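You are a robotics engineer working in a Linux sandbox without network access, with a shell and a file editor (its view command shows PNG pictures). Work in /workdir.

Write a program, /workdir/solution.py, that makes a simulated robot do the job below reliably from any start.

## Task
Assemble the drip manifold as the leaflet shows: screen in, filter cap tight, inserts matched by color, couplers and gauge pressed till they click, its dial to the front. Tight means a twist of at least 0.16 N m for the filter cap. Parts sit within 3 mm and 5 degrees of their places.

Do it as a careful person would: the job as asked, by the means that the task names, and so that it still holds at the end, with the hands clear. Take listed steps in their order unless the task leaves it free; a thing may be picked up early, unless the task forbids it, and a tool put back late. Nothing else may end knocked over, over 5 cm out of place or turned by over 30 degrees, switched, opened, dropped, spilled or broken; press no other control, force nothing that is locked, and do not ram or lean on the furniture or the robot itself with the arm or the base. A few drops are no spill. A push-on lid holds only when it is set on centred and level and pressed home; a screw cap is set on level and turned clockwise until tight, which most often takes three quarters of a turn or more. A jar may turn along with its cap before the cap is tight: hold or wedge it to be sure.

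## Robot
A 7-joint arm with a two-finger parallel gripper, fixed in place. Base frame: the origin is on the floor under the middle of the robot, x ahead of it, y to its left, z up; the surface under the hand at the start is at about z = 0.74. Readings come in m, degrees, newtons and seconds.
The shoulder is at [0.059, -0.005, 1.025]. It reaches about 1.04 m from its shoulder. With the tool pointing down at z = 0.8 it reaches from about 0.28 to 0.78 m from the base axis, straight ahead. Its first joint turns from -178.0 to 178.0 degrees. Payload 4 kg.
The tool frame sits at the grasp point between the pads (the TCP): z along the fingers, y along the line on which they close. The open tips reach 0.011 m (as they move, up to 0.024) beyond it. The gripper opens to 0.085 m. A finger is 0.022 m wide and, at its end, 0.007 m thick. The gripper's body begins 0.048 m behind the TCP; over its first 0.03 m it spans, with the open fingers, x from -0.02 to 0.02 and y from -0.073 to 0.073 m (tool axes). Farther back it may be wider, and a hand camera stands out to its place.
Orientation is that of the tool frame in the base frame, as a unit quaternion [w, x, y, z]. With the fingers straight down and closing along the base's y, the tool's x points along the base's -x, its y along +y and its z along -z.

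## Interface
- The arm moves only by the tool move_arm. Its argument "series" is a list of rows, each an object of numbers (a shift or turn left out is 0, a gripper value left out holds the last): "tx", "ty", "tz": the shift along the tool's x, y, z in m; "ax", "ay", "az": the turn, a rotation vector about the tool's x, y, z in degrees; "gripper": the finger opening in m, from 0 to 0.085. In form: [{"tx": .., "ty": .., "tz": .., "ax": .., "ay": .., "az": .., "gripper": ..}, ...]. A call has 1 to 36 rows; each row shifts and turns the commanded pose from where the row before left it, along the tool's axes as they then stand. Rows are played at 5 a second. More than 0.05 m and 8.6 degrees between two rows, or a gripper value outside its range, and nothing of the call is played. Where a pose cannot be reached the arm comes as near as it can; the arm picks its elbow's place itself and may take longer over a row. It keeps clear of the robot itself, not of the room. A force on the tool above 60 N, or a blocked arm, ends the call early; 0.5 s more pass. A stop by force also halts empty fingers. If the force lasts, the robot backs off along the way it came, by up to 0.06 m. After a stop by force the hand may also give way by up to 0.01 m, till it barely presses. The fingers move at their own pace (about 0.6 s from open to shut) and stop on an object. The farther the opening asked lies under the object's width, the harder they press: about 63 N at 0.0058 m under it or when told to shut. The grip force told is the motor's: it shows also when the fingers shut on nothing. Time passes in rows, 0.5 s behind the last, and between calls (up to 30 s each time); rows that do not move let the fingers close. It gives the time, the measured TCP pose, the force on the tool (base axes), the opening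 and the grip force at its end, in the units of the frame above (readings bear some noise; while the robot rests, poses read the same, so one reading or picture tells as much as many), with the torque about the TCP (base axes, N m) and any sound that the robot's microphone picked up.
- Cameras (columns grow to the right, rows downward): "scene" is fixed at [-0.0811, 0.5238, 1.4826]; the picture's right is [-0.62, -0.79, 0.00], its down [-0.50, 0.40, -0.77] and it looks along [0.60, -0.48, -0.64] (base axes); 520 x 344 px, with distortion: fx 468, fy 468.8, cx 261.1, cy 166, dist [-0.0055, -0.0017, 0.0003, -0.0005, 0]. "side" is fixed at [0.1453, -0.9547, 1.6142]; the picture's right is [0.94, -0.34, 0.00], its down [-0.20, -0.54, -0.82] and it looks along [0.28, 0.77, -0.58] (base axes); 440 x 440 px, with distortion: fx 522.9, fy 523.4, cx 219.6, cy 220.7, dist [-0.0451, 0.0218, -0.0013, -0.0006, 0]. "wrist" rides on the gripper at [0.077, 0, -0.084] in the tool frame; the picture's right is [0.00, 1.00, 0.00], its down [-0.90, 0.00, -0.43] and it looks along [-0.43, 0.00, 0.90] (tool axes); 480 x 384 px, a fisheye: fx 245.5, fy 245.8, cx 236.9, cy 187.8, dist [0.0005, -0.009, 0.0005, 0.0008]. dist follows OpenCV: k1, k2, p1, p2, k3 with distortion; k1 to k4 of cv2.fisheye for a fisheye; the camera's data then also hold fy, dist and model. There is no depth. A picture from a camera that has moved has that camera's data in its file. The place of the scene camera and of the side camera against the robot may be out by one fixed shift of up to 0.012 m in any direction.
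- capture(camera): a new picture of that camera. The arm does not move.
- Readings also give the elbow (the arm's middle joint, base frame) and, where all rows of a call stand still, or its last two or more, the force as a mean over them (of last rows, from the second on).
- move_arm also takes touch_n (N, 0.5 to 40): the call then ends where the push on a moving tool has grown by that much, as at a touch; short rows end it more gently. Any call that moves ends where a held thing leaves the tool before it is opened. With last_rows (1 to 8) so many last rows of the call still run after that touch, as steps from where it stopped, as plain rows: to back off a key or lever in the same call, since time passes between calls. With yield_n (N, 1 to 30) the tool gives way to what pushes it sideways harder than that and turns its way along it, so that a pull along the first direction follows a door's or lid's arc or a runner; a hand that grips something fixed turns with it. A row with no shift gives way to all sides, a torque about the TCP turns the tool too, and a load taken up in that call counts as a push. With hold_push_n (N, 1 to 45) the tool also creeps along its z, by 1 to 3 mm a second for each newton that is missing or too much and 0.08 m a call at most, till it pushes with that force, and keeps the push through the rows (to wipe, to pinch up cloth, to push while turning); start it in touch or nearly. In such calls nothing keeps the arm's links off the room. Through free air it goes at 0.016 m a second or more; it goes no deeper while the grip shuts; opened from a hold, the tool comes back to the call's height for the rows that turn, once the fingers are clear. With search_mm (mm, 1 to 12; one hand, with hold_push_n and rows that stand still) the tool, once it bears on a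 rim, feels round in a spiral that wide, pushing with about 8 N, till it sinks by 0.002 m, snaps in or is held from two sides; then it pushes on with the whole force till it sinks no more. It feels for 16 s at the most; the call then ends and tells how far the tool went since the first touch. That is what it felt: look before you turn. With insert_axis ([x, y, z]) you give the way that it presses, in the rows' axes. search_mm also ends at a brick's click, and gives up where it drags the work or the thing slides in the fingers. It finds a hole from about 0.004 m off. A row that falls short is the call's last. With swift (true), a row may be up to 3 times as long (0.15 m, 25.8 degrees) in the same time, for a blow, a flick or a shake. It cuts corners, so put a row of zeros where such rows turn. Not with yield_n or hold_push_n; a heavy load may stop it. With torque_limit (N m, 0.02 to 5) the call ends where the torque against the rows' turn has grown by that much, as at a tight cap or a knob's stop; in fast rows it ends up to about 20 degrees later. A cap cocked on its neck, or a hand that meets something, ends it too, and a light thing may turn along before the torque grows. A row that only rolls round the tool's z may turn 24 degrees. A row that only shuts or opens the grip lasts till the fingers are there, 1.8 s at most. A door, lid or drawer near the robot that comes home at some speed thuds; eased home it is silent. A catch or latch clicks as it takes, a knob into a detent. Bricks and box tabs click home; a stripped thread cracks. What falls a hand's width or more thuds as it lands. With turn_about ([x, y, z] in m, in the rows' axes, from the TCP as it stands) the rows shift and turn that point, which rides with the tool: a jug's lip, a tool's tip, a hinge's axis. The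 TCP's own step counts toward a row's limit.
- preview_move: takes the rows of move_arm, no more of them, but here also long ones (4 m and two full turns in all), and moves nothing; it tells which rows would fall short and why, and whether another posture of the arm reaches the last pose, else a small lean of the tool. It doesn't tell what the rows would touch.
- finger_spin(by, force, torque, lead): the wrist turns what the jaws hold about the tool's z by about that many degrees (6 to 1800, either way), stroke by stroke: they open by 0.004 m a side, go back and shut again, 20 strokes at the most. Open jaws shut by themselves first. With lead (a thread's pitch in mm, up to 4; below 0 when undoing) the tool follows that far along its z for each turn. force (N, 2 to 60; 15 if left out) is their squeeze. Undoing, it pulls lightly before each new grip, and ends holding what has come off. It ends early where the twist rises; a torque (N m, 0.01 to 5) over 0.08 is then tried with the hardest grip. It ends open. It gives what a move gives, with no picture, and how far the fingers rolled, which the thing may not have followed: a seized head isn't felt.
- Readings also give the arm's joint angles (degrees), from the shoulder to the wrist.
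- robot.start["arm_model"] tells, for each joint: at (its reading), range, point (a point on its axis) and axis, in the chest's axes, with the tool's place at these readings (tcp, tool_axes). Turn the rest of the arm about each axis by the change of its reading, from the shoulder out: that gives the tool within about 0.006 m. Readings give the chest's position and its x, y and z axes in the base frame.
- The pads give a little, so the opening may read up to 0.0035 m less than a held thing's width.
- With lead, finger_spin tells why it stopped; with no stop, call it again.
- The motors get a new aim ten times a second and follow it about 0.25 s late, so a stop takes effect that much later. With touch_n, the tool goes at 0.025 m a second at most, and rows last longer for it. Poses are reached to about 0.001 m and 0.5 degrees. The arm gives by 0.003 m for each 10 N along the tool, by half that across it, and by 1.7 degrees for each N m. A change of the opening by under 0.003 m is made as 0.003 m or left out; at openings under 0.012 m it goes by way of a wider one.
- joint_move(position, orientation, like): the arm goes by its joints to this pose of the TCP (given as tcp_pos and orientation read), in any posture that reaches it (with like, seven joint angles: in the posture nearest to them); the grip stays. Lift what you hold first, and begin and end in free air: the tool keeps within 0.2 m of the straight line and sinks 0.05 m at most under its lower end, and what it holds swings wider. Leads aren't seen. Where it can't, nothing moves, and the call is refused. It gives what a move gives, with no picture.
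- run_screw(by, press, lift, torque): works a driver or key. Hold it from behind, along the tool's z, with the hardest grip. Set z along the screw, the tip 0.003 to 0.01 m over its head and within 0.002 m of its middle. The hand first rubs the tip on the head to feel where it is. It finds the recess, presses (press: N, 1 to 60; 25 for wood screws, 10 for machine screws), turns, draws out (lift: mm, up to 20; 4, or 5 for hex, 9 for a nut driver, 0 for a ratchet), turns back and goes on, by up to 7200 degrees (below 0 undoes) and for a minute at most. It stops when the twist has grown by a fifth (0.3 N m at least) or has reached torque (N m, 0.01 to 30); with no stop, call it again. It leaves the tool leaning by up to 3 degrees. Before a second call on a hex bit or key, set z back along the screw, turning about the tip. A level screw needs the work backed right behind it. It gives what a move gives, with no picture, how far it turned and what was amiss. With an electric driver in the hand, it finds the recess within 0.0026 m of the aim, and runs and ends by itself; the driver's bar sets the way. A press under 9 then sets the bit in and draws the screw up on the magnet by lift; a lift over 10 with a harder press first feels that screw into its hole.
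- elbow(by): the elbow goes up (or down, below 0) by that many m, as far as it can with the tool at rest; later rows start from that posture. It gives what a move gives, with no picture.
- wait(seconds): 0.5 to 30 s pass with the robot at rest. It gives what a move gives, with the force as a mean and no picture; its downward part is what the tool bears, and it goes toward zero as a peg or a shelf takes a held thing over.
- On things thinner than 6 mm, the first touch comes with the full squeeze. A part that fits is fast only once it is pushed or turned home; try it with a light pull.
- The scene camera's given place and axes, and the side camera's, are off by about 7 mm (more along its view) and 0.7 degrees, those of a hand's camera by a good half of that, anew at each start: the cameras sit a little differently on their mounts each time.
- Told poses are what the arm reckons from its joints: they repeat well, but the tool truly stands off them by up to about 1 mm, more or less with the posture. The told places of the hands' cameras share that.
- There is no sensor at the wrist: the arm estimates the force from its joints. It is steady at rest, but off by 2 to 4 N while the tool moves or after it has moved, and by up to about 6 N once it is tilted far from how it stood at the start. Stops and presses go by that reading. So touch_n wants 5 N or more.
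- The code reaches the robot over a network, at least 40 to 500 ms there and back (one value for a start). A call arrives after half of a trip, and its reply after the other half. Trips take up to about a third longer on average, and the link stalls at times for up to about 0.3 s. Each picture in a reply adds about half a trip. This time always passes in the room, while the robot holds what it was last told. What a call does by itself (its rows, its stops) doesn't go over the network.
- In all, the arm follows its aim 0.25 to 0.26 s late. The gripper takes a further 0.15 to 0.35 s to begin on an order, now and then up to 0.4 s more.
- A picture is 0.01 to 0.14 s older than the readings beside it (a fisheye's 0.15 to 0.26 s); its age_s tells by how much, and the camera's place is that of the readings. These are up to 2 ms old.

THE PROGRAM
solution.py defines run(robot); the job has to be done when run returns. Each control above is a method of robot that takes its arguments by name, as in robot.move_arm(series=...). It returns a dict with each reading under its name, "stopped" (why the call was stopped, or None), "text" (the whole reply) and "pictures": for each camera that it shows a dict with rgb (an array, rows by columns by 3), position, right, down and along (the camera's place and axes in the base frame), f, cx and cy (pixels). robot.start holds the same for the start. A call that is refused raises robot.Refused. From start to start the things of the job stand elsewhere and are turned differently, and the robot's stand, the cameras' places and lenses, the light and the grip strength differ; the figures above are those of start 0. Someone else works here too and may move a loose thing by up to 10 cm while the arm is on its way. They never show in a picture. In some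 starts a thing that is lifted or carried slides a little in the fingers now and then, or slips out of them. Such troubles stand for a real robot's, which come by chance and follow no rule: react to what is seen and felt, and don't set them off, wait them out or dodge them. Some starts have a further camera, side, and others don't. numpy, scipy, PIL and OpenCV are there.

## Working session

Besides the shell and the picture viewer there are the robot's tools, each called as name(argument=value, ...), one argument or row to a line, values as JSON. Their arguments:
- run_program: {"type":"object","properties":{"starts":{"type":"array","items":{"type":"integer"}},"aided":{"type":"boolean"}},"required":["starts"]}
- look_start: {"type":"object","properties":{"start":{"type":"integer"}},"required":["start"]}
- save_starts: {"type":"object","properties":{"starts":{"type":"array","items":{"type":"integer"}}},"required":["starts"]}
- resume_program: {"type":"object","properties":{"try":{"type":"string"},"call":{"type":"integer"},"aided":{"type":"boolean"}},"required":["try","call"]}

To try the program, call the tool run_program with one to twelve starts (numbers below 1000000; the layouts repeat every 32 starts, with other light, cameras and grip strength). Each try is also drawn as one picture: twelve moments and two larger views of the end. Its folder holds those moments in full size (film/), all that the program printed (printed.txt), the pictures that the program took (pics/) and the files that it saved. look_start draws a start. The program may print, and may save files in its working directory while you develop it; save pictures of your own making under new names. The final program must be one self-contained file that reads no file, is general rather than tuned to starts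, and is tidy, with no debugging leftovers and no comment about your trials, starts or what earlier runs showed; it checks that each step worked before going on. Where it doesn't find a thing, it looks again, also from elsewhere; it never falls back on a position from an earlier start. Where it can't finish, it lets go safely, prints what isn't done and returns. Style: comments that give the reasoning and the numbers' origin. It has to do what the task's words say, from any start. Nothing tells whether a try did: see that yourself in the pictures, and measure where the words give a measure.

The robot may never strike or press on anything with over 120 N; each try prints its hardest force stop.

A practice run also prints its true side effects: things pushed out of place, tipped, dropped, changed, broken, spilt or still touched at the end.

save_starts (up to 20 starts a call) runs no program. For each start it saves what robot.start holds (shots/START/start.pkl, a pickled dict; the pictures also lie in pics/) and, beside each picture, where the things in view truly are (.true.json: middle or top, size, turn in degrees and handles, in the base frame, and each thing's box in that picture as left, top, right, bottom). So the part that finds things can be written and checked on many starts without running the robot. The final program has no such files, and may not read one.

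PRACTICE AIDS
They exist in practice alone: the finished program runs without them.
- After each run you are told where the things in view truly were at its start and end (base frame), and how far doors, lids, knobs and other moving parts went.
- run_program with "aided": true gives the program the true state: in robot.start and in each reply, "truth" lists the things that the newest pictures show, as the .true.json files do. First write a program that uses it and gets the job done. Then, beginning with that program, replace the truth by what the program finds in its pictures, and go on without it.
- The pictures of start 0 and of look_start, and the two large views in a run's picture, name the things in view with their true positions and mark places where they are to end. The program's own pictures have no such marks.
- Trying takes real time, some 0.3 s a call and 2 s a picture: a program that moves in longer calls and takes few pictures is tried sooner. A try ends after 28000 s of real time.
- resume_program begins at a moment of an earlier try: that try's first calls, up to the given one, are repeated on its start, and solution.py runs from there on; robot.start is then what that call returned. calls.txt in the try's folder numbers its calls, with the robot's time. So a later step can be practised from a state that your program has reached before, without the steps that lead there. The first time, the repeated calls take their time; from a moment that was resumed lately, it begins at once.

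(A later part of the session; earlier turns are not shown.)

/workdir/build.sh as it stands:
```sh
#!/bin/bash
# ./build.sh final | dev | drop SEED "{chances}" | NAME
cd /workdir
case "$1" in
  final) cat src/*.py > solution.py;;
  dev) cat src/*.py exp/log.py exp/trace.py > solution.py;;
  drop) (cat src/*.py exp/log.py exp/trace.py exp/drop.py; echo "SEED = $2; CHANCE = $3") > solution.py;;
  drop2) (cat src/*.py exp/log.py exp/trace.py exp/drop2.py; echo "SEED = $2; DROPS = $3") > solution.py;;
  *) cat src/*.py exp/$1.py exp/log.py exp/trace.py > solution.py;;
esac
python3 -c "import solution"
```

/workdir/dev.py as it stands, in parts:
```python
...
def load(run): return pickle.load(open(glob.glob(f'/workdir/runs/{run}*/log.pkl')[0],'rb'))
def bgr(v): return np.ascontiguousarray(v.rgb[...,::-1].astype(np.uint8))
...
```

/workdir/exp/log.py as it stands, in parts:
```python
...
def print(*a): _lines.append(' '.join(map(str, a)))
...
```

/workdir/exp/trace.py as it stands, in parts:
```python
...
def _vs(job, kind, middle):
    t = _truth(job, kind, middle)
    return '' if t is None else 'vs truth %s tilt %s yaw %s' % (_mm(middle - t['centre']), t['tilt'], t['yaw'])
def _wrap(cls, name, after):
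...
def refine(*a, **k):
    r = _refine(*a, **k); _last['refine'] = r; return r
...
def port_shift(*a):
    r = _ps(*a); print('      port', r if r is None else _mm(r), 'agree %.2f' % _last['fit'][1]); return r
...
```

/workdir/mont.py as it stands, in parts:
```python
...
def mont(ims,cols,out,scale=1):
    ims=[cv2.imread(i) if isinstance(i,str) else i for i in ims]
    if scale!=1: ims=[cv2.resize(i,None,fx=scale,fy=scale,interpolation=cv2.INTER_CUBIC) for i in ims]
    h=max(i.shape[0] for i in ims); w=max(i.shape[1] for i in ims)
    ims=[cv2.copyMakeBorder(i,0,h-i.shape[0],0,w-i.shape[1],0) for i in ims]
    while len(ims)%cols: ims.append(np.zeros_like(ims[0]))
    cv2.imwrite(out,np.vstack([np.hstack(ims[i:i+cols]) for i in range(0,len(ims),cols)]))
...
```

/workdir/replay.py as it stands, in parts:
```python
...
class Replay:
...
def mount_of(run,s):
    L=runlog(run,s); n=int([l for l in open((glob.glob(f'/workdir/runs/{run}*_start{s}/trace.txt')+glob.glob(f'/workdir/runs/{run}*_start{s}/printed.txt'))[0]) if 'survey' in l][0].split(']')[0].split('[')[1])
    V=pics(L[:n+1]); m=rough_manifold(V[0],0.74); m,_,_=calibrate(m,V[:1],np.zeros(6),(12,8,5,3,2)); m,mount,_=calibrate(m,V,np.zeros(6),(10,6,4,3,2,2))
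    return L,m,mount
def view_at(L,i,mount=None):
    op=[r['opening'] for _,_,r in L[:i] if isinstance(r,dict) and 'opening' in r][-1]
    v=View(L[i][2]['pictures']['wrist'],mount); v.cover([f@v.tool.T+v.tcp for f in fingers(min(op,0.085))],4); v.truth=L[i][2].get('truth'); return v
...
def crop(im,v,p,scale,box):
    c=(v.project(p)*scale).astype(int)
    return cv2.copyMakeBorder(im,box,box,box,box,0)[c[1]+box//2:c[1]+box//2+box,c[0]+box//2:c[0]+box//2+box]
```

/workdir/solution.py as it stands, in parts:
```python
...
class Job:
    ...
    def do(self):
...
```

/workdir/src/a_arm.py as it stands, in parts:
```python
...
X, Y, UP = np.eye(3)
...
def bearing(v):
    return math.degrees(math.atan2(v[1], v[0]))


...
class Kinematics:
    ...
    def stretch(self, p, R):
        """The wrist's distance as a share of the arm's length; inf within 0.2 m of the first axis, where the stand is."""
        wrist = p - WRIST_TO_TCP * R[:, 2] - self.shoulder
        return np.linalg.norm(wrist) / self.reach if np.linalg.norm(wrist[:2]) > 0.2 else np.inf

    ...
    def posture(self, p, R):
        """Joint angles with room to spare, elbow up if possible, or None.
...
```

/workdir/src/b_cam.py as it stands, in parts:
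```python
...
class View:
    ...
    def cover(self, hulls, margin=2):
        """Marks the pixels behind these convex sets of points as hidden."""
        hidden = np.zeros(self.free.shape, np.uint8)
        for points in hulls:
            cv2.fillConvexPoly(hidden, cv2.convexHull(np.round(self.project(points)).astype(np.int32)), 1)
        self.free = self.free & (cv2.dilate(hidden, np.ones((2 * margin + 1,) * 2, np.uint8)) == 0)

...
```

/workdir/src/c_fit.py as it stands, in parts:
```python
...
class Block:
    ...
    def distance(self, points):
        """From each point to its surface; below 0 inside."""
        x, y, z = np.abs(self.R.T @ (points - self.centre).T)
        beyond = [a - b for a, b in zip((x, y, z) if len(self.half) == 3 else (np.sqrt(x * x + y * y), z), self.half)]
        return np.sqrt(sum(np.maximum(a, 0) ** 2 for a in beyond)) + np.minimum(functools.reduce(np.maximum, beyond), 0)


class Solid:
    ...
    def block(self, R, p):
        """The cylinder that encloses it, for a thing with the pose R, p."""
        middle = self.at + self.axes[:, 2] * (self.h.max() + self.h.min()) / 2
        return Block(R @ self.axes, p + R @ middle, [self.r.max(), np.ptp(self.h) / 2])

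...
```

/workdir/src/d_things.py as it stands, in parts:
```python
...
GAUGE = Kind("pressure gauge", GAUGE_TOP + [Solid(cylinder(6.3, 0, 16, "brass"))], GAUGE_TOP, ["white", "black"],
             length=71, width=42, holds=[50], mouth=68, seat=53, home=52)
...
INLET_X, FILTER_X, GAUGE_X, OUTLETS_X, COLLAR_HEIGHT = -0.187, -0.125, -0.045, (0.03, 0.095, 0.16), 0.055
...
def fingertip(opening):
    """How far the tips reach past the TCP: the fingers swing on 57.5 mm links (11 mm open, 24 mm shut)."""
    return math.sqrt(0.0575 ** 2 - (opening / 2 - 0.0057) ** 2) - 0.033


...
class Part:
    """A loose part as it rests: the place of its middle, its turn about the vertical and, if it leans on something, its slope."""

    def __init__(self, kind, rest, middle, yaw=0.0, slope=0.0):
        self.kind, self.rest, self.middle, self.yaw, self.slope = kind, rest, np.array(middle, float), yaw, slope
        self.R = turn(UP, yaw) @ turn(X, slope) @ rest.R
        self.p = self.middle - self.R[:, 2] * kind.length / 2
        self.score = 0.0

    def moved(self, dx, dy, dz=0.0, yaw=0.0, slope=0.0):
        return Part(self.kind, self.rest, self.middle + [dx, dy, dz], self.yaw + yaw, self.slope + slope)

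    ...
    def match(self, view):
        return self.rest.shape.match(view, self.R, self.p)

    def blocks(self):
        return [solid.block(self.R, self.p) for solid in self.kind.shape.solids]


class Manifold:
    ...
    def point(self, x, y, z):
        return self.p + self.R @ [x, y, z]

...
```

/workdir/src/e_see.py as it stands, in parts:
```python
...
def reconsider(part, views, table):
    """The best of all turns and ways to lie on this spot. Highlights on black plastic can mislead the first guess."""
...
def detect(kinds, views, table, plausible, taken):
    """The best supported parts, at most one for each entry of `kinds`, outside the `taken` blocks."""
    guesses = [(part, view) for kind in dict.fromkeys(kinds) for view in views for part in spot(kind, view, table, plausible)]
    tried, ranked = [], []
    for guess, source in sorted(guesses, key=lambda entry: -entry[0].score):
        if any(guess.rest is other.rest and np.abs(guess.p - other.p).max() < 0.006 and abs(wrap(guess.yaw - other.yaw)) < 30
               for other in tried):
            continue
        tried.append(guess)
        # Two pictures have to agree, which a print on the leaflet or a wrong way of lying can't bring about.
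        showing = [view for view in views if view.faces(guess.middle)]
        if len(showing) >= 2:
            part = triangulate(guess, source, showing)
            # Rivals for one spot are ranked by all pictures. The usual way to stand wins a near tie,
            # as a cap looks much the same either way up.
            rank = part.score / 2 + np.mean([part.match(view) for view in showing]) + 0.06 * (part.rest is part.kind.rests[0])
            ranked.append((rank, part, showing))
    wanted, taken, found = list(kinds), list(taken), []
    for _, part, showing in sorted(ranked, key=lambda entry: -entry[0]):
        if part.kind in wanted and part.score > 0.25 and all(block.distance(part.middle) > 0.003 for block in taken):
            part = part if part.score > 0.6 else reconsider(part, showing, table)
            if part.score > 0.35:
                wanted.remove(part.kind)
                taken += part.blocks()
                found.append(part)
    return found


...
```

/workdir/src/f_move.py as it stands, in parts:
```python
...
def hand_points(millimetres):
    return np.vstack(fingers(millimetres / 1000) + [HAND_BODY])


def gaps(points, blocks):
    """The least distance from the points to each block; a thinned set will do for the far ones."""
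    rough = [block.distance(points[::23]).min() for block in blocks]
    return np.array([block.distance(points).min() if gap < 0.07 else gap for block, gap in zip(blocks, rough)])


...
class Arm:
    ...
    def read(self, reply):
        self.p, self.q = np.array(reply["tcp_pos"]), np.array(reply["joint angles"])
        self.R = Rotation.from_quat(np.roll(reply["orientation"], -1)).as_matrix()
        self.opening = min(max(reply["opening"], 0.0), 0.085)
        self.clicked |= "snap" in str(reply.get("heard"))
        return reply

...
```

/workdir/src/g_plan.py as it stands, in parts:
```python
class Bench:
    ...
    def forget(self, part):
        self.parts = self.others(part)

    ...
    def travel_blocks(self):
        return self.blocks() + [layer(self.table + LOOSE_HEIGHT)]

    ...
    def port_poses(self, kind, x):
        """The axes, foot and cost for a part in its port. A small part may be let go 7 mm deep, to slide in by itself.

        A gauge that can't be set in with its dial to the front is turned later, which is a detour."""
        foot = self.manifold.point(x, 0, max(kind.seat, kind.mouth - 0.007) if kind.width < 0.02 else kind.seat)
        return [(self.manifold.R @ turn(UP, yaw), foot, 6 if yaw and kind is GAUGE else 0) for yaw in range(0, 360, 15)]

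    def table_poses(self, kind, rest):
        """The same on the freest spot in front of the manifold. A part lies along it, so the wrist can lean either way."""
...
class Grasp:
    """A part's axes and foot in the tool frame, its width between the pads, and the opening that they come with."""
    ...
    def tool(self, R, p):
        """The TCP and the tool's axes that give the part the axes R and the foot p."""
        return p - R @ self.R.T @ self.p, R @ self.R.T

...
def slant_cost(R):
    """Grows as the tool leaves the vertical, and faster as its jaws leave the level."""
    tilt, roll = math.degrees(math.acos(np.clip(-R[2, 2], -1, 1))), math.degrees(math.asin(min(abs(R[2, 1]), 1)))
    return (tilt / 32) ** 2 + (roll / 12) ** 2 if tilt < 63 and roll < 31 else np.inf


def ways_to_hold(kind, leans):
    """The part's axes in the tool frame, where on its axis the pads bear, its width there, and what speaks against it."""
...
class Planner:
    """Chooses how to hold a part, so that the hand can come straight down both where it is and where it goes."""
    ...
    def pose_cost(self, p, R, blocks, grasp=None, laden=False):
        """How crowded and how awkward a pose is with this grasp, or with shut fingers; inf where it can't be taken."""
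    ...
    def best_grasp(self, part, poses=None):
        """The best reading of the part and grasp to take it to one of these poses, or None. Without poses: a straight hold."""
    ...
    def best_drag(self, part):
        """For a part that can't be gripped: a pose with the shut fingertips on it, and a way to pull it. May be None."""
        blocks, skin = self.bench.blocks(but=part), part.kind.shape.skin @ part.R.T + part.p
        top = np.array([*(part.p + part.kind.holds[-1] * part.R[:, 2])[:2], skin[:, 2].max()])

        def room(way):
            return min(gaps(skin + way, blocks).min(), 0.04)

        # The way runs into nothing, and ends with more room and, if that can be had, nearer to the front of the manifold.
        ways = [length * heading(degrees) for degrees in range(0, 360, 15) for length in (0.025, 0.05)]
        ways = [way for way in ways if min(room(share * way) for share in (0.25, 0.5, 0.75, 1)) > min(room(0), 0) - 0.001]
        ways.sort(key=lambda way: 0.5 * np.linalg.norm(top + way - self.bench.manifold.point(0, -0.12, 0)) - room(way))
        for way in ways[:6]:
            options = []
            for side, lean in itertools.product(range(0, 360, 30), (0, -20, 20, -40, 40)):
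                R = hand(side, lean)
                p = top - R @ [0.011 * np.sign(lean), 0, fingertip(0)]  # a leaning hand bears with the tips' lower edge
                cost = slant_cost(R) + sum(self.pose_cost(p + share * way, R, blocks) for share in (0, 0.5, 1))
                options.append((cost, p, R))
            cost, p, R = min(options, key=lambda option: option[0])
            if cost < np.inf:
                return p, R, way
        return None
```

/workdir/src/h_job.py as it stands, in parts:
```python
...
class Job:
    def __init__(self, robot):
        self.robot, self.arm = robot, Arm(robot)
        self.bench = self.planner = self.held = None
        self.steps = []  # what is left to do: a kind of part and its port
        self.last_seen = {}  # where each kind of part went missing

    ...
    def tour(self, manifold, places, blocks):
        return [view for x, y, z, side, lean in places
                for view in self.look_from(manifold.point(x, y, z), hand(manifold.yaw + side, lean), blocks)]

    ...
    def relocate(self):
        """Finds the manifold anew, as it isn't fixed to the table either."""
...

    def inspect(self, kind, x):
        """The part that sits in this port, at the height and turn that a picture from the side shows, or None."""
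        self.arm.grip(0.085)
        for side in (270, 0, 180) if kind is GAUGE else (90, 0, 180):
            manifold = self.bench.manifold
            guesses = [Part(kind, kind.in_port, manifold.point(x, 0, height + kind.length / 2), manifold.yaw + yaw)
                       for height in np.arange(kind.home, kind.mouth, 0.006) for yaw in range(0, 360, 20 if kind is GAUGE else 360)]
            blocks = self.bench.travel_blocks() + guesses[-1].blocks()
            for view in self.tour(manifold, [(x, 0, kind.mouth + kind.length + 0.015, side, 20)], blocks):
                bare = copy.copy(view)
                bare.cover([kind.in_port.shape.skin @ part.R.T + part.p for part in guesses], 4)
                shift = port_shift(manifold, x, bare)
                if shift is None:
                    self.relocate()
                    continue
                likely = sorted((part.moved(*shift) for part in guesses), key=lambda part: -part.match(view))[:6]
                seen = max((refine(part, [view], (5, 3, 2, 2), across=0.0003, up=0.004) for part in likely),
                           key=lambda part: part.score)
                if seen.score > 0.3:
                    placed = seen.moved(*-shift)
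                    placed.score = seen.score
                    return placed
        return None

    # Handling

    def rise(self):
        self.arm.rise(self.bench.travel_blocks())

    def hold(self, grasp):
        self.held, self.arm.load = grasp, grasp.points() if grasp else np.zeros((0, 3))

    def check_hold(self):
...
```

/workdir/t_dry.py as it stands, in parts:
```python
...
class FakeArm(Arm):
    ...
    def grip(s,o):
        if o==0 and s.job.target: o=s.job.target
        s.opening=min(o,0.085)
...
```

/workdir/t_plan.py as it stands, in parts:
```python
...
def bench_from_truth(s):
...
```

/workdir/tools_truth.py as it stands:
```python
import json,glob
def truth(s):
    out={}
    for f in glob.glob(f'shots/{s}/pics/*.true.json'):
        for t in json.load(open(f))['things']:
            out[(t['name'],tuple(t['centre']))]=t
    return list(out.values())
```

View /workdir/view/a.png

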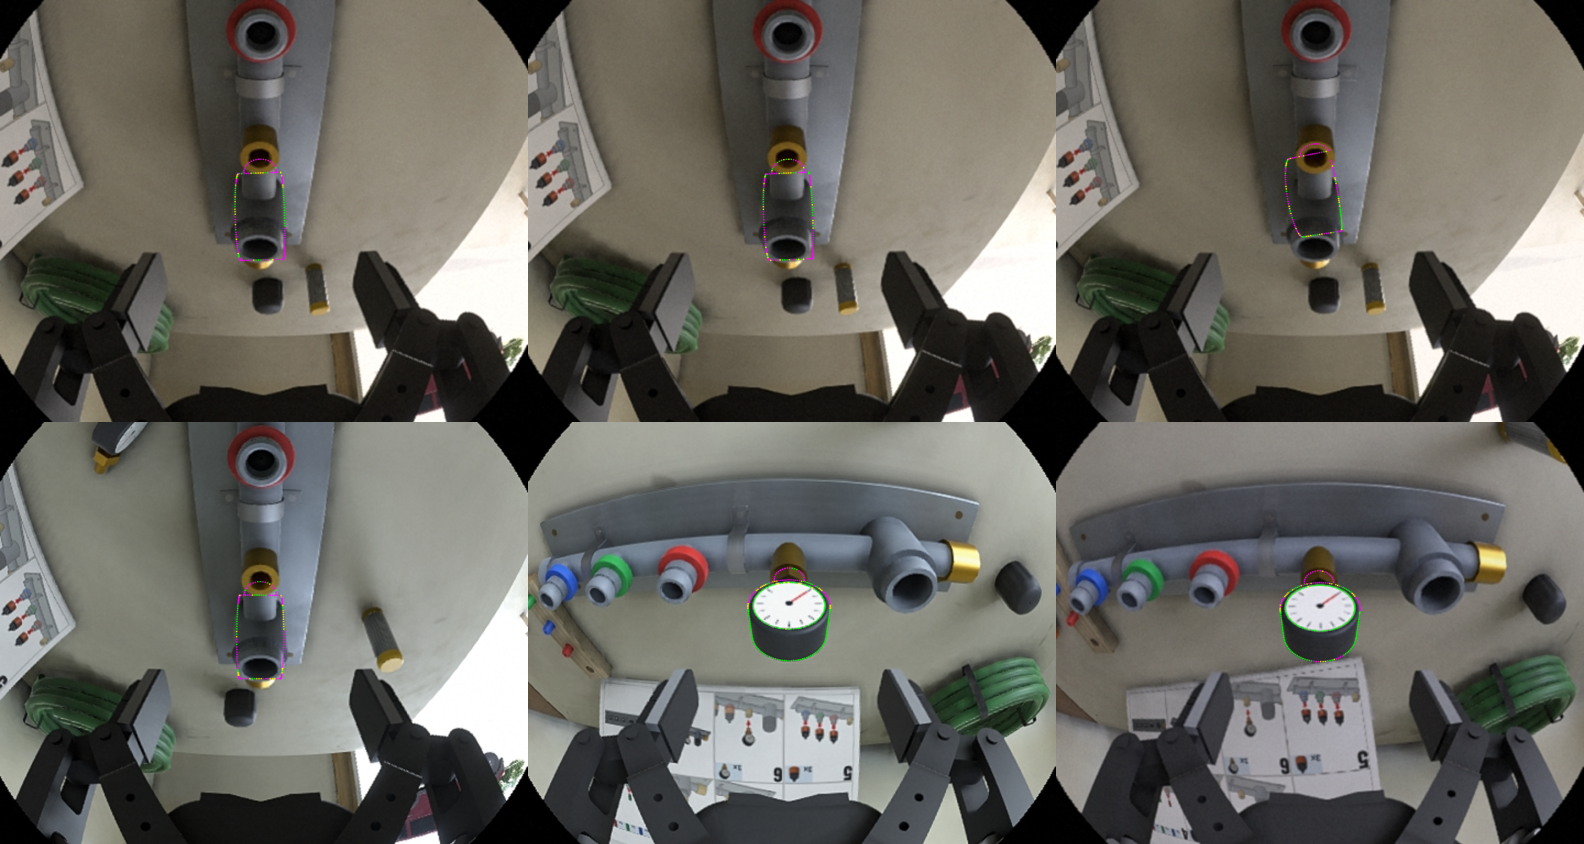

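```bash
cd /workdir && python3 - <<'E'
s=open('src/h_job.py').read()
old=s[s.index("    def inspect("):s.index("    # Handling")]
s=s.replace(old,'''    def inspect(self, kind, x):
        """The part that sits in this port, at the height and turn that a picture from the side shows, or None."""
        self.arm.grip(0.085)
        # Never along the manifold, where the next port could be taken for the part. The dial is seen from the front.
        sides, pictures = [270, 320, 220, 90, 40] if kind is GAUGE else [90, 40, 140, 320, 220], 0
        while sides and pictures < 3:
            manifold = self.bench.manifold
            guesses = [Part(kind, kind.in_port, manifold.point(x, 0, height + kind.length / 2), manifold.yaw + yaw)
                       for height in np.arange(kind.home, kind.mouth, 0.006)
                       for yaw in range(0, 360, 20 if kind is GAUGE else 360)]
            blocks = self.bench.travel_blocks() + guesses[-1].blocks()
            for view in self.tour(manifold, [(x, 0, kind.mouth + kind.length + 0.015, sides.pop(0), 20)], blocks):
                pictures += 1
                bare = copy.copy(view)
                bare.cover([kind.in_port.shape.skin @ part.R.T + part.p for part in guesses], 4)
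                shift = port_shift(manifold, x, bare)
                if shift is None:
                    self.relocate()
                    continue
                likely = sorted((part.moved(*shift) for part in guesses), key=lambda part: -part.match(view))[:6]
                seen = max((refine(part, [view], (5, 3, 2, 2), across=0.0003, up=0.004) for part in likely),
                           key=lambda part: part.score)
                if seen.score > 0.4:
                    return seen.moved(*-shift)
        return None

''')
open('src/h_job.py','w').write(s)
s=open('src/d_things.py').read()
s=s.replace('''    def __init__(self, kind, rest, middle, yaw=0.0, slope=0.0):''','''    def __init__(self, kind, rest, middle, yaw=0.0, slope=0.0, score=0.0):''')
s=s.replace("        self.score = 0.0\n","        self.score = score\n")
s=s.replace("self.yaw + yaw, self.slope + slope)","self.yaw + yaw, self.slope + slope, self.score)")
open('src/d_things.py','w').write(s)
E
cat > t.py <<'E'
from t_plan import *
b,k=bench_from_truth(11); pl=Planner(k,b)
b.forget([p for p in b.parts if p.kind is GAUGE][0]); part=Part(GAUGE,GAUGE.rests[2],[0.7221,0.0355,0.75],82); b.parts.append(part)
skin=part.kind.shape.skin@part.R.T+part.p; blocks=b.blocks(but=part)
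print(np.sort(gaps(skin,blocks))[:3], b.fixtures[0].distance(part.middle), part.p, part.p+0.05*part.R[:,2])
print(pl.best_grasp(part,b.port_poses(GAUGE,GAUGE_X)),[pl.best_grasp(part,b.table_poses(GAUGE,r)) for r in GAUGE.stages], pl.best_drag(part))
for R,hold,width,cost in ways_to_hold(GAUGE,range(-180,180,10)):
    if slant_cost(part.R@R.T)<np.inf:
        g=Grasp(GAUGE,R,np.array([0,0,fingertip(width)-0.006])-hold*R[:,2],width,width+0.016); p,T=g.tool(part.R,part.p)
        print(bearing(T[:,0]).__round__(),round(g.lean),p,round(k.stretch(p+0.1*UP,T),3),k.posture(p,T) is not None,gaps(hand_points(58)@T.T+p,blocks).min().round(3),pl.pose_cost(p,T,blocks,g,True))
E
python3 t.py
```

```text
[0.0467 0.0627 0.0819] 0.10236962437560201 [0.7573 0.0306 0.75  ] [0.7077 0.0375 0.75  ]
None [None, (<dev.Part object at 0x7f7b46490050>, <dev.Grasp object at 0x7f7b2d595ad0>)] (array([0.7077, 0.0375, 0.7842]), array([[ 1.,  0.,  0.],
       [ 0., -1.,  0.],
       [ 0.,  0., -1.]]), array([0.  , 0.05, 0.  ]))
-8 30 [0.6937 0.0395 0.7582] 0.512 False -0.012 inf
-8 40 [0.6953 0.0393 0.7606] 0.555 False -0.01 inf
-8 50 [0.6973 0.039  0.7626] 0.614 False -0.008 inf
-8 60 [0.6996 0.0387 0.7642] 0.682 True -0.004 inf
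-8 70 [0.7022 0.0383 0.7654] 0.756 True 0.011 inf
-8 80 [0.7049 0.0379 0.7662] 0.832 True 0.032 0.006724926057571046
-8 90 [0.7077 0.0375 0.7664] 0.907 True 0.036 0.0031327504237435707
-8 100 [0.7106 0.0371 0.7662] 0.979 True 0.033 3.5157956645161255
-8 110 [0.7133 0.0367 0.7654] 1.048 False 0.017 inf
-8 120 [0.7159 0.0364 0.7642] 1.111 False -0.001 inf
-8 130 [0.7182 0.036  0.7626] 1.168 False -0.012 inf
-8 140 [0.7202 0.0358 0.7606] 1.219 False -0.018 inf
-8 150 [0.7218 0.0355 0.7582] 1.262 False -0.029 inf
172 150 [0.7218 0.0355 0.7582] 1.262 False -0.029 inf
172 140 [0.7202 0.0358 0.7606] 1.219 False -0.012 inf
172 130 [0.7182 0.036  0.7626] 1.168 False -0.011 inf
172 120 [0.7159 0.0364 0.7642] 1.111 False 0.024 inf
172 110 [0.7133 0.0367 0.7654] 1.048 False 0.029 inf
172 100 [0.7106 0.0371 0.7662] 0.979 True 0.033 4.840355136696273
172 90 [0.7077 0.0375 0.7664] 0.907 True 0.023 1.3013503509574873
172 80 [0.7049 0.0379 0.7662] 0.832 True 0.004 inf
172 70 [0.7022 0.0383 0.7654] 0.756 True -0.003 inf
172 60 [0.6996 0.0387 0.7642] 0.682 True -0.004 inf
172 50 [0.6973 0.039  0.7626] 0.614 False -0.009 inf
172 40 [0.6953 0.0393 0.7606] 0.555 False -0.01 inf
172 30 [0.6937 0.0395 0.7582] 0.512 False -0.012 inf
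```

```bash
cd /workdir && cat > rerun.py <<'E'
# replays a run with its own solution.py up to call index `stop`; returns the namespace and the job
import glob,pickle
from replay import Replay,End
def rerun(run,s,stop):
    d=glob.glob(f'/workdir/runs/{run}_start{s}')[0]; L=pickle.load(open(d+'/log.pkl','rb')); ns={}
    exec(open(d+'/solution.py').read(),ns)
    job=ns['Job'](ns['Logged'](Replay(L,stop)))
    try: job.do()
    except End as e: print('ended at',e)
    return ns,job,L
E
cat > t.py <<'E'
from rerun import *
import numpy as np
ns,job,L=rerun('021',11,86); b=job.bench
for p in b.parts: print(p.kind.name,p.kind.rests.index(p.rest),p.middle,round(p.score,2))
print([(h.centre,h.half) for h in b.holder+b.fixtures])
part=ns['Part'](ns['GAUGE'],ns['GAUGE'].rests[2],[0.7221,0.0355,0.7496],82); skin=part.kind.shape.skin@part.R.T+part.p
print(ns['gaps'](skin,b.blocks()).round(3))
E
python3 t.py
```

```text
ended at (86, 'move_arm')
filter screen 0 [0.5013 0.3831 0.7747] 0.57
filter cap 1 [0.7071 0.044  0.7637] 0.4
hose coupler 1 [ 0.5168 -0.1665  0.756 ] 0.9
hose coupler 0 [ 0.7722 -0.1276  0.7676] 0.86
hose coupler 0 [ 0.5953 -0.1637  0.7677] 0.89
red insert 0 [ 0.6558 -0.0752  0.7606] 0.66
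green insert 0 [ 0.5635 -0.0773  0.7606] 0.58
blue insert 0 [ 0.6098 -0.0764  0.7607] 0.61
[(array([ 0.6357, -0.0755,  0.7506]), array([0.097, 0.027, 0.011])), (array([0.9029, 0.14  , 0.872 ]), array([0.22  , 0.012 , 0.1585])), (array([0.9654, 0.1432, 0.7996]), array([0.22, 0.07, 0.06])), (array([0.9006, 0.5997, 0.7826]), array([0.175, 0.045]))]
[ 0.046  0.289  0.234  0.323  0.102  0.352  0.167  0.175  0.124  0.132  0.101  0.11   0.084  0.158  0.408  0.063  0.403 -0.012  0.236  0.14   0.194  0.097  0.163  0.126]
```

```bash
cd /workdir && python3 - <<'E'
s=open('src/e_see.py').read()
s=s.replace('''        if part.kind in wanted and part.score > 0.25 and all(block.distance(part.middle) > 0.003 for block in taken):
            part = part if part.score > 0.6 else reconsider(part, showing, table)
            if part.score > 0.35:
''','''        if part.kind in wanted and part.score > 0.25 and part.fits_between(taken):
            part = part if part.score > 0.6 else reconsider(part, showing, table)
            if part.score > 0.35 and part.fits_between(taken):
''')
open('src/e_see.py','w').write(s)
s=open('src/d_things.py').read()
s=s.replace('''    def blocks(self):
        return [solid.block(self.R, self.p) for solid in self.kind.shape.solids]
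''','''    def skin(self):
        return self.kind.shape.skin @ self.R.T + self.p

    def blocks(self):
        return [solid.block(self.R, self.p) for solid in self.kind.shape.solids]

    def fits_between(self, blocks):
        """Blocks are wider than what they enclose, so it may reach 8 mm into one."""
        return all(block.distance(self.middle) > 0.003 and block.distance(self.skin()).min() > -0.008 for block in blocks)
''')
open('src/d_things.py','w').write(s)
s=open('src/g_plan.py').read()
s=s.replace("part.kind.shape.skin @ part.R.T + part.p","part.skin()")
open('src/g_plan.py','w').write(s)
E
./build.sh drop2 1 "dict(gauge=2)"; cat /tmp/d0.txt | wc -l;  grep -hv "\[\]$\|\['staged coupler'\]$" /tmp/d0.txt | cut -c1-220
```

```text
55
11 FAIL the filter cap could not be fitted [0.29 0.61] -45 5s ["the filter cap can't be gripped in its port"]
```

run_program(
  starts=[8,11,14,7],
  aided=true,
)

```text
start 8: the program ran to its end; ended at 472 s after 143 calls; force stops 0; side effects: none; picture: runs/022_start8/film.png
truly, at the start (base frame, m): filter screen middle [0.51, 0.468, 0.775], turned -114.0 degrees; red flow insert middle [0.642, -0.071, 0.761], turned -87.0 degrees; green flow insert middle [0.55, -0.077, 0.761], turned -87.0 degrees; blue flow insert middle [0.596, -0.074, 0.761], turned -87.0 degrees; filter cap middle [0.574, 0.518, 0.762], turned -73.0 degrees; pressure gauge middle [0.694, -0.068, 0.781], turned -87.0 degrees; hose coupler middle [0.466, -0.044, 0.768], turned -66.0 degrees; hose coupler middle [0.648, -0.201, 0.768], turned -59.0 degrees; hose coupler middle [0.683, -0.14, 0.756], turned -107.0 degrees; parts holder middle [0.622, -0.072, 0.751], turned -87.0 degrees; drip manifold middle [0.59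, 0.19, 0.779], turned -90.0 degrees
truly, at the end (base frame, m): filter screen middle [0.51, 0.468, 0.775], turned -114.0 degrees; red flow insert middle [0.642, -0.071, 0.761], turned -84.0 degrees; green flow insert middle [0.55, -0.077, 0.761], turned -87.0 degrees; blue flow insert middle [0.595, -0.073, 0.761], turned -102.0 degrees; filter cap middle [0.574, 0.518, 0.762], turned -73.0 degrees; pressure gauge middle [0.635, -0.076, 0.786], turned -95.0 degrees; hose coupler middle [0.466, -0.044, 0.768], turned -66.0 degrees; hose coupler middle [0.648, -0.201, 0.768], turned -59.0 degrees; hose coupler middle [0.683, -0.14, 0.756], turned -107.0 degrees; drip manifold middle [0.59, 0.19, 0.779], turned -90.0 degrees
DROP pressure gauge 0|the pressure gauge is not in the fingers|Stopped, as the pressure gauge was not found. Not done: pres 0 fitted
calls 144 pics 41 cpu 121

start 11: the program ran to its end; ended at 985 s after 295 calls; force stops 0; side effects: none; picture: runs/022_start11/film.png
truly, at the start (base frame, m): filter screen middle [0.5, 0.384, 0.775], turned -80.0 degrees; red flow insert middle [0.655, -0.074, 0.761], turned -88.0 degrees; green flow insert middle [0.563, -0.077, 0.761], turned -88.0 degrees; blue flow insert middle [0.609, -0.076, 0.761], turned -88.0 degrees; filter cap middle [0.617, 0.517, 0.762], turned -11.0 degrees; pressure gauge middle [0.707, -0.073, 0.781], turned -88.0 degrees; hose coupler middle [0.517, -0.166, 0.756], turned 19.0 degrees; hose coupler middle [0.595, -0.163, 0.768], turned -103.0 degrees; hose coupler middle [0.771, -0.127, 0.768], turned -117.0 degrees; parts holder middle [0.635, -0.075, 0.751], turned -88.0 degrees; drip manifold middle [0.59, 0.19, 0.779], turned -90.0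 degrees
truly, at the end (base frame, m): filter screen middle [0.5, 0.384, 0.775], turned -80.0 degrees; red flow insert middle [0.655, -0.074, 0.761], turned -88.0 degrees; green flow insert middle [0.563, -0.077, 0.761], turned -88.0 degrees; blue flow insert middle [0.609, -0.076, 0.761], turned -88.0 degrees; filter cap middle [0.617, 0.517, 0.762], turned -11.0 degrees; pressure gauge middle [0.421, 0.275, 0.751], turned 21.0 degrees; hose coupler middle [0.517, -0.166, 0.756], turned 19.0 degrees; hose coupler middle [0.595, -0.163, 0.768], turned -103.0 degrees; hose coupler middle [0.771, -0.127, 0.768], turned -117.0 degrees; drip manifold middle [0.59, 0.19, 0.779], turned -90.0 degrees; leaflet middle [0.926, 0.141, 0.873], turned -86.0 degrees; parts holder middle [0.635, -0.075, 0.751], turned -88.0 degrees
DROP pressure gauge 0.3|the pressure gauge is not in the fingers|the pressure gauge can't be reached|the pressure gauge can't be reached|the pressure gauge can't be reached|the pressure gauge can't be reached|the pressure gauge can't be reached|the pressure gauge can't be reached|the pressure gauge is not where it was|Stopped, as the pressure gauge could not be fitted. Not done 0 fitted
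calls 296 pics 81 cpu 189

start 14: the program ran to its end; ended at 529 s after 187 calls; force stops 0; side effects: none; picture: runs/022_start14/film.png
truly, at the start (base frame, m): filter screen middle [0.578, 0.444, 0.775], turned -42.0 degrees; red flow insert middle [0.55, -0.097, 0.761], turned -91.0 degrees; green flow insert middle [0.458, -0.096, 0.761], turned -91.0 degrees; blue flow insert middle [0.504, -0.096, 0.761], turned -91.0 degrees; filter cap middle [0.649, 0.487, 0.762], turned 87.0 degrees; pressure gauge middle [0.602, -0.098, 0.781], turned -91.0 degrees; hose coupler middle [0.577, -0.193, 0.768], turned -82.0 degrees; hose coupler middle [0.506, -0.208, 0.768], turned -67.0 degrees; hose coupler middle [0.652, -0.207, 0.756], turned 165.0 degrees; parts holder middle [0.53, -0.097, 0.751], turned -91.0 degrees; drip manifold middle [0.59, 0.19, 0.779], turned -90.0 degrees
truly, at the end (base frame, m): filter screen middle [0.578, 0.444, 0.775], turned -42.0 degrees; red flow insert middle [0.55, -0.097, 0.761], turned -91.0 degrees; green flow insert middle [0.458, -0.096, 0.761], turned -91.0 degrees; blue flow insert middle [0.504, -0.096, 0.761], turned -91.0 degrees; filter cap middle [0.649, 0.487, 0.762], turned 87.0 degrees; pressure gauge middle [0.59, 0.235, 0.828], turned -90.0 degrees; hose coupler middle [0.577, -0.193, 0.768], turned -82.0 degrees; hose coupler middle [0.506, -0.208, 0.768], turned -67.0 degrees; hose coupler middle [0.652, -0.207, 0.756], turned 165.0 degrees; drip manifold middle [0.59, 0.19, 0.779], turned -90.0 degrees; leaflet middle [0.897, 0.121, 0.873], turned -100.0 degrees; parts holder middle [0.53, -0.097, 0.751], turned -91.0 degrees
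DROP pressure gauge 0.15|the pressure gauge is not in the fingers|DROP pressure gauge 0.5|the pressure gauge is not in the fingers|Stopped, as test over. Not done: filter screen, filter cap,  1 fitted
calls 188 pics 40 cpu 87

start 7: the program ran to its end; ended at 733 s after 264 calls; force stops 0; side effects: none; picture: runs/022_start7/film.png
truly, at the start (base frame, m): filter screen middle [0.561, 0.508, 0.775], turned 16.0 degrees; red flow insert middle [0.625, -0.073, 0.761], turned -92.0 degrees; green flow insert middle [0.533, -0.07, 0.761], turned -92.0 degrees; blue flow insert middle [0.579, -0.071, 0.761], turned -92.0 degrees; filter cap middle [0.633, 0.459, 0.762], turned -99.0 degrees; pressure gauge middle [0.677, -0.075, 0.781], turned -92.0 degrees; hose coupler middle [0.57, -0.179, 0.768], turned -83.0 degrees; hose coupler middle [0.626, -0.191, 0.768], turned -80.0 degrees; hose coupler middle [0.769, -0.139, 0.768], turned -62.0 degrees; parts holder middle [0.605, -0.072, 0.751], turned -92.0 degrees; drip manifold middle [0.59, 0.19, 0.779], turned -90.0 degrees
truly, at the end (base frame, m): filter screen middle [0.561, 0.508, 0.775], turned 16.0 degrees; red flow insert middle [0.625, -0.073, 0.761], turned -92.0 degrees; green flow insert middle [0.533, -0.07, 0.761], turned -92.0 degrees; blue flow insert middle [0.579, -0.071, 0.761], turned -92.0 degrees; filter cap middle [0.633, 0.459, 0.762], turned -99.0 degrees; pressure gauge middle [0.59, 0.235, 0.828], turned -87.0 degrees; hose coupler middle [0.57, -0.179, 0.768], turned -83.0 degrees; hose coupler middle [0.626, -0.191, 0.768], turned -80.0 degrees; hose coupler middle [0.769, -0.139, 0.768], turned -62.0 degrees; drip manifold middle [0.59, 0.19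, 0.779], turned -90.0 degrees; leaflet middle [0.882, 0.137, 0.873], turned -96.0 degrees; parts holder middle [0.605, -0.072, 0.751], turned -92.0 degrees
DROP pressure gauge 0.05|the pressure gauge is not in the fingers|the pressure gauge is not where it was|DROP pressure gauge 0.5|the pressure gauge is not in the fingers|Stopped, as test over. Not done: filter screen, filter cap,  1 fitted
calls 265 pics 57 cpu 124
```

```bash
cd /workdir && for s in 11 7; do echo == $s; sed -n '6,$p' runs/022_start$s/trace.txt | grep -v "^ *port\|inspect none\|not in the fingers\|not where" | sed 's/np.float64//; s/pressure gauge//; s/vs truth/vs/' | cut -c1-135 | head -42; done; N=$(grep -m1 "find .*gauge at \[0.72" runs/022_start11/trace.txt | sed 's/^ *\[\([0-9]*\)\].*/\1/'); cat > t.py <<E
from rerun import *
import numpy as np
ns,job,L=rerun('022',11,$N+1); b=job.bench
for p in b.parts: print(p.kind.name,p.kind.rests.index(p.rest),p.middle,round(p.score,2))
from replay import *
L,m,mount=mount_of('022',8); i=[i for i in range(70,len(L)) if L[i][0]=='capture'][:3]
mont([cv2.resize(crop(cv2.resize(bgr(v),None,fx=3,fy=3,interpolation=cv2.INTER_CUBIC),v,np.array([0.635,-0.076,0.786]),3,400),None,fx=1,fy=1) for v in [view_at(L,k,mount) for k in i]],3,'view/a.png')
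E
python3 t.py
```

```text
== 11
   [51] move_arm ['heard: thud']
  DROP  0.3
    [82] find  at [0.6815 0.0305 0.7502] (2, 112, 0, (0.67), 'vs [ 0.5 -1.5 -0.8] tilt 91 yaw -68.0')
  the  can't be reached
    [103] find  at [0.6812 0.0306 0.7501] (2, 112, 4, (0.58), 'vs [ 0.2 -1.4 -0.9] tilt 91 yaw -68.0')
  the  can't be reached
    [133] find  at [0.6818 0.0304 0.7501] (2, 112, 0, (0.67), 'vs [ 0.8 -1.6 -0.9] tilt 91 yaw -68.0')
  the  can't be reached
    [164] find  at [0.6821 0.0306 0.75  ] (2, 112, 0, (0.72), 'vs [ 1.1 -1.4 -1. ] tilt 91 yaw -68.0')
  the  can't be reached
    [185] find  at [0.6806 0.0307 0.7501] (2, 113, 0, (0.55), 'vs [-0.4 -1.3 -0.9] tilt 91 yaw -68.0')
  the  can't be reached
    [215] find  at [0.682  0.0304 0.7501] (2, 112, 0, (0.7), 'vs [ 1.  -1.6 -0.9] tilt 91 yaw -68.0')
  the  can't be reached
    [248] find  at [0.6811 0.0302 0.7509] (2, 111, 3, (0.7), 'vs [ 0.1 -1.8 -0.1] tilt 91 yaw -68.0')
    [252] confirm  score 0.52 (agree 0.59) moved [-0.7  0.4 -0.1] vs [-0.5 -1.3 -0.2] tilt 91 yaw -68.0
    [256] confirm  score 0.34 (agree 0.36) moved [-0.7 -0.3 -0.3] vs [-1.3 -1.6 -0.5] tilt 91 yaw -68.0
    [257] take t3L r0 lean 90 open 0.0416 off [-0.4  0.   0.3] q [ 3 59  0 63  2 61 19]
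    [261] lower short 1.3 xy [0.5 0.6] F [0.8, 1.4, 2.0]
    [263] set_down 
    [273] find  at [0.4665 0.1907 0.7499] (2, 180, 0, (0.77), 'vs [ 0.5 -1.3 -1.1] tilt 91 yaw -1.0')
    [277] confirm  score 0.56 (agree 0.73) moved [-0.6  1.6 -0. ] vs [-0.1  0.2 -1.1] tilt 91 yaw -1.0
      (score 0.00 agree 0.02)
Stopped, as the  could not be fitted. Not done: pressure gauge, filter screen, filter cap, red insert, green insert, blue insert, hose 
== 7
  DROP  0.05
    [70] find  at [0.7565 0.0352 0.7498] (2, 12, 0, (0.61), 'vs [ 0.5  2.2 -1.2] tilt 91 yaw -170.0')
    [74] confirm  score 0.58 (agree 0.60) moved [-0.6 -0.5 -0.1] vs [-0.1  1.7 -1.3] tilt 91 yaw -170.0
    [77] slide moved [-42.3  12.5  -0.3] F [5.4, 0.1, 8.0]
    [78] drag t0 r0 way [-48.3  12.9   0. ]
    [88] find  at [0.715  0.0477 0.7497] (2, 11, 0, (0.69), 'vs [ 0.   1.7 -1.3] tilt 91 yaw -170.0')
    [93] confirm  score 0.67 (agree 0.71) moved [-1.1 -0.2  0.1] vs [-1.1  1.5 -1.2] tilt 91 yaw -170.0
      (score 0.00 agree 0.03)
    [120] find  at [0.7082 0.1221 0.7497] (2, 21, 0, (0.69), 'vs [ 0.2  2.1 -1.3] tilt 91 yaw -160.0')
    [125] confirm  score 0.64 (agree 0.67) moved [-0.5 -0.8  0.1] vs [-0.2  1.2 -1.2] tilt 91 yaw -160.0
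    [129] confirm  score 0.61 (agree 0.64) moved [-0.5 -0.3  0.7] vs [-0.7  1.  -0.6] tilt 91 yaw -160.0
    [131] take t40 r0 lean 50 open 0.0415 off [ 0.3  0.  -0.3] q [  30   70    1   52   40   72 -118]
   [134] move_arm ['heard: thud']
  DROP  0.5
    [157] find  at [0.7705 0.21   0.7498] (2, -1, 0, (0.63), 'vs [ 0.5  1.  -1.2] tilt 91 yaw 178.0')
    [161] confirm  score 0.54 (agree 0.57) moved [-1.2 -0.3 -0. ] vs [-0.7  0.7 -1.3] tilt 91 yaw 178.0
    [164] slide moved [-46.    0.6  -0.2] F [4.7, 0.7, 8.1]
    [165] drag t20 r0 way [-50.   0.   0.]
    [175] find  at [0.7253 0.2107 0.7496] (2, -1, 0, (0.75), 'vs [ 0.3  1.7 -1.4] tilt 91 yaw 178.0')
    [179] confirm  score 0.63 (agree 0.68) moved [-0.3 -0.   0. ] vs [ 0.   1.7 -1.4] tilt 91 yaw 178.0
    [183] confirm  score 0.39 (agree 0.44) moved [-0.1 -0.1  0. ] vs [-0.1  1.6 -1.3] tilt 91 yaw 178.0
    [185] take t10L r-0 lean 100 open 0.0415 off [0.1 0.  0.6] q [  15   68    2   43  -12   67 -101]
    [189] lower short -0.3 xy [-0.6  1.5] F [-0.2, 0.6, 4.2]
    [191] set_down 
    [201] find  at [0.4646 0.1944 0.7497] (2, 180, 0, (0.79), 'vs [-0.4  0.4 -1.3] tilt 91 yaw 0.0')
    [205] confirm  score 0.58 (agree 0.75) moved [0.5 1.4 0.2] vs [ 0.1  1.8 -1.2] tilt 91 yaw 0.0
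    [209] confirm  score 0.55 (agree 0.83) moved [ 0.  -1.   0.9] vs [ 0.1  0.7 -0.3] tilt 91 yaw 0.0
    [211] take t40L r-0 lean 50 open 0.0415 off [0.8 0.  0.6] q [ -7  48  -4 115 -65  41 -26]
   REFUSED joint_move it found no way there; nothing moved
    [219] look_in_hand shift [-1.3  0.2  0.8] rot [-0.6 -0.6  0.9] agree 0.79 t50 r0 vs [-0.6  0.2 -2.9] tilt 1 yaw 13.0
    [221] lower short -2.2 xy [-0.2 -0.4] F [2.0, 0.3, 6.6]
    [229] inspect score 0.66 over home 1.0 yaw 103.9 vs [-0.3  1.6 -0.7] tilt 0 yaw 15.0
    [235] confirm  score 0.81 (agree 0.84) moved [ 0.4 -1.3 -2.1] vs [ 0.   0.2 -2.8] tilt 0 yaw 15.0
    [239] confirm  score 0.80 (agree 0.81) moved [0.  0.6 1.2] vs [ 0.   0.9 -1.6] tilt 0 yaw 15.0
    [241] take t0 r-0 lean 0 open 0.0415 off [0.1 0.  0.5] q [23 46 -1 72  1 62 81]
    [245] look_in_hand shift [-0.2  0.2 -0. ] rot [-0.1 -2.2 -0.2] agree 0.84 t0 r-0 vs [-0.8  0.1 -1. ] tilt 0 yaw -89.0
    [247] lower short 11.9 xy [ 0.1 -0.7] F [1.1, 0.2, 0.0]
    [249] push 10 N snap False moved [  2.5   0.5 -13. ] F [-6.1, -0.6, 6.8] -> [-4.6, 0.3, 2.4]
    [251] push 20 N snap False moved [ 0.   0.1 -0.2] F [-11.4, -2.6, 19.0] -> [-5.0, 0.0, 2.2]
   [257] move_arm ['heard: snap']
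    [258] push 32 N snap True moved [-0.4 -0.3 -1.5] F [-10.3, -4.6, 31.4] -> [0.0, 0.3, 2.7]
    [259] press_on_top True
ended at (1, 'move_arm')Traceback (most recent call last):
  File "/workdir/t.py", line 4, in <module>
    for p in b.parts: print(p.kind.name,p.kind.rests.index(p.rest),p.middle,round(p.score,2))
             ^^^^^^^
AttributeError: 'NoneType' object has no attribute 'parts'
```

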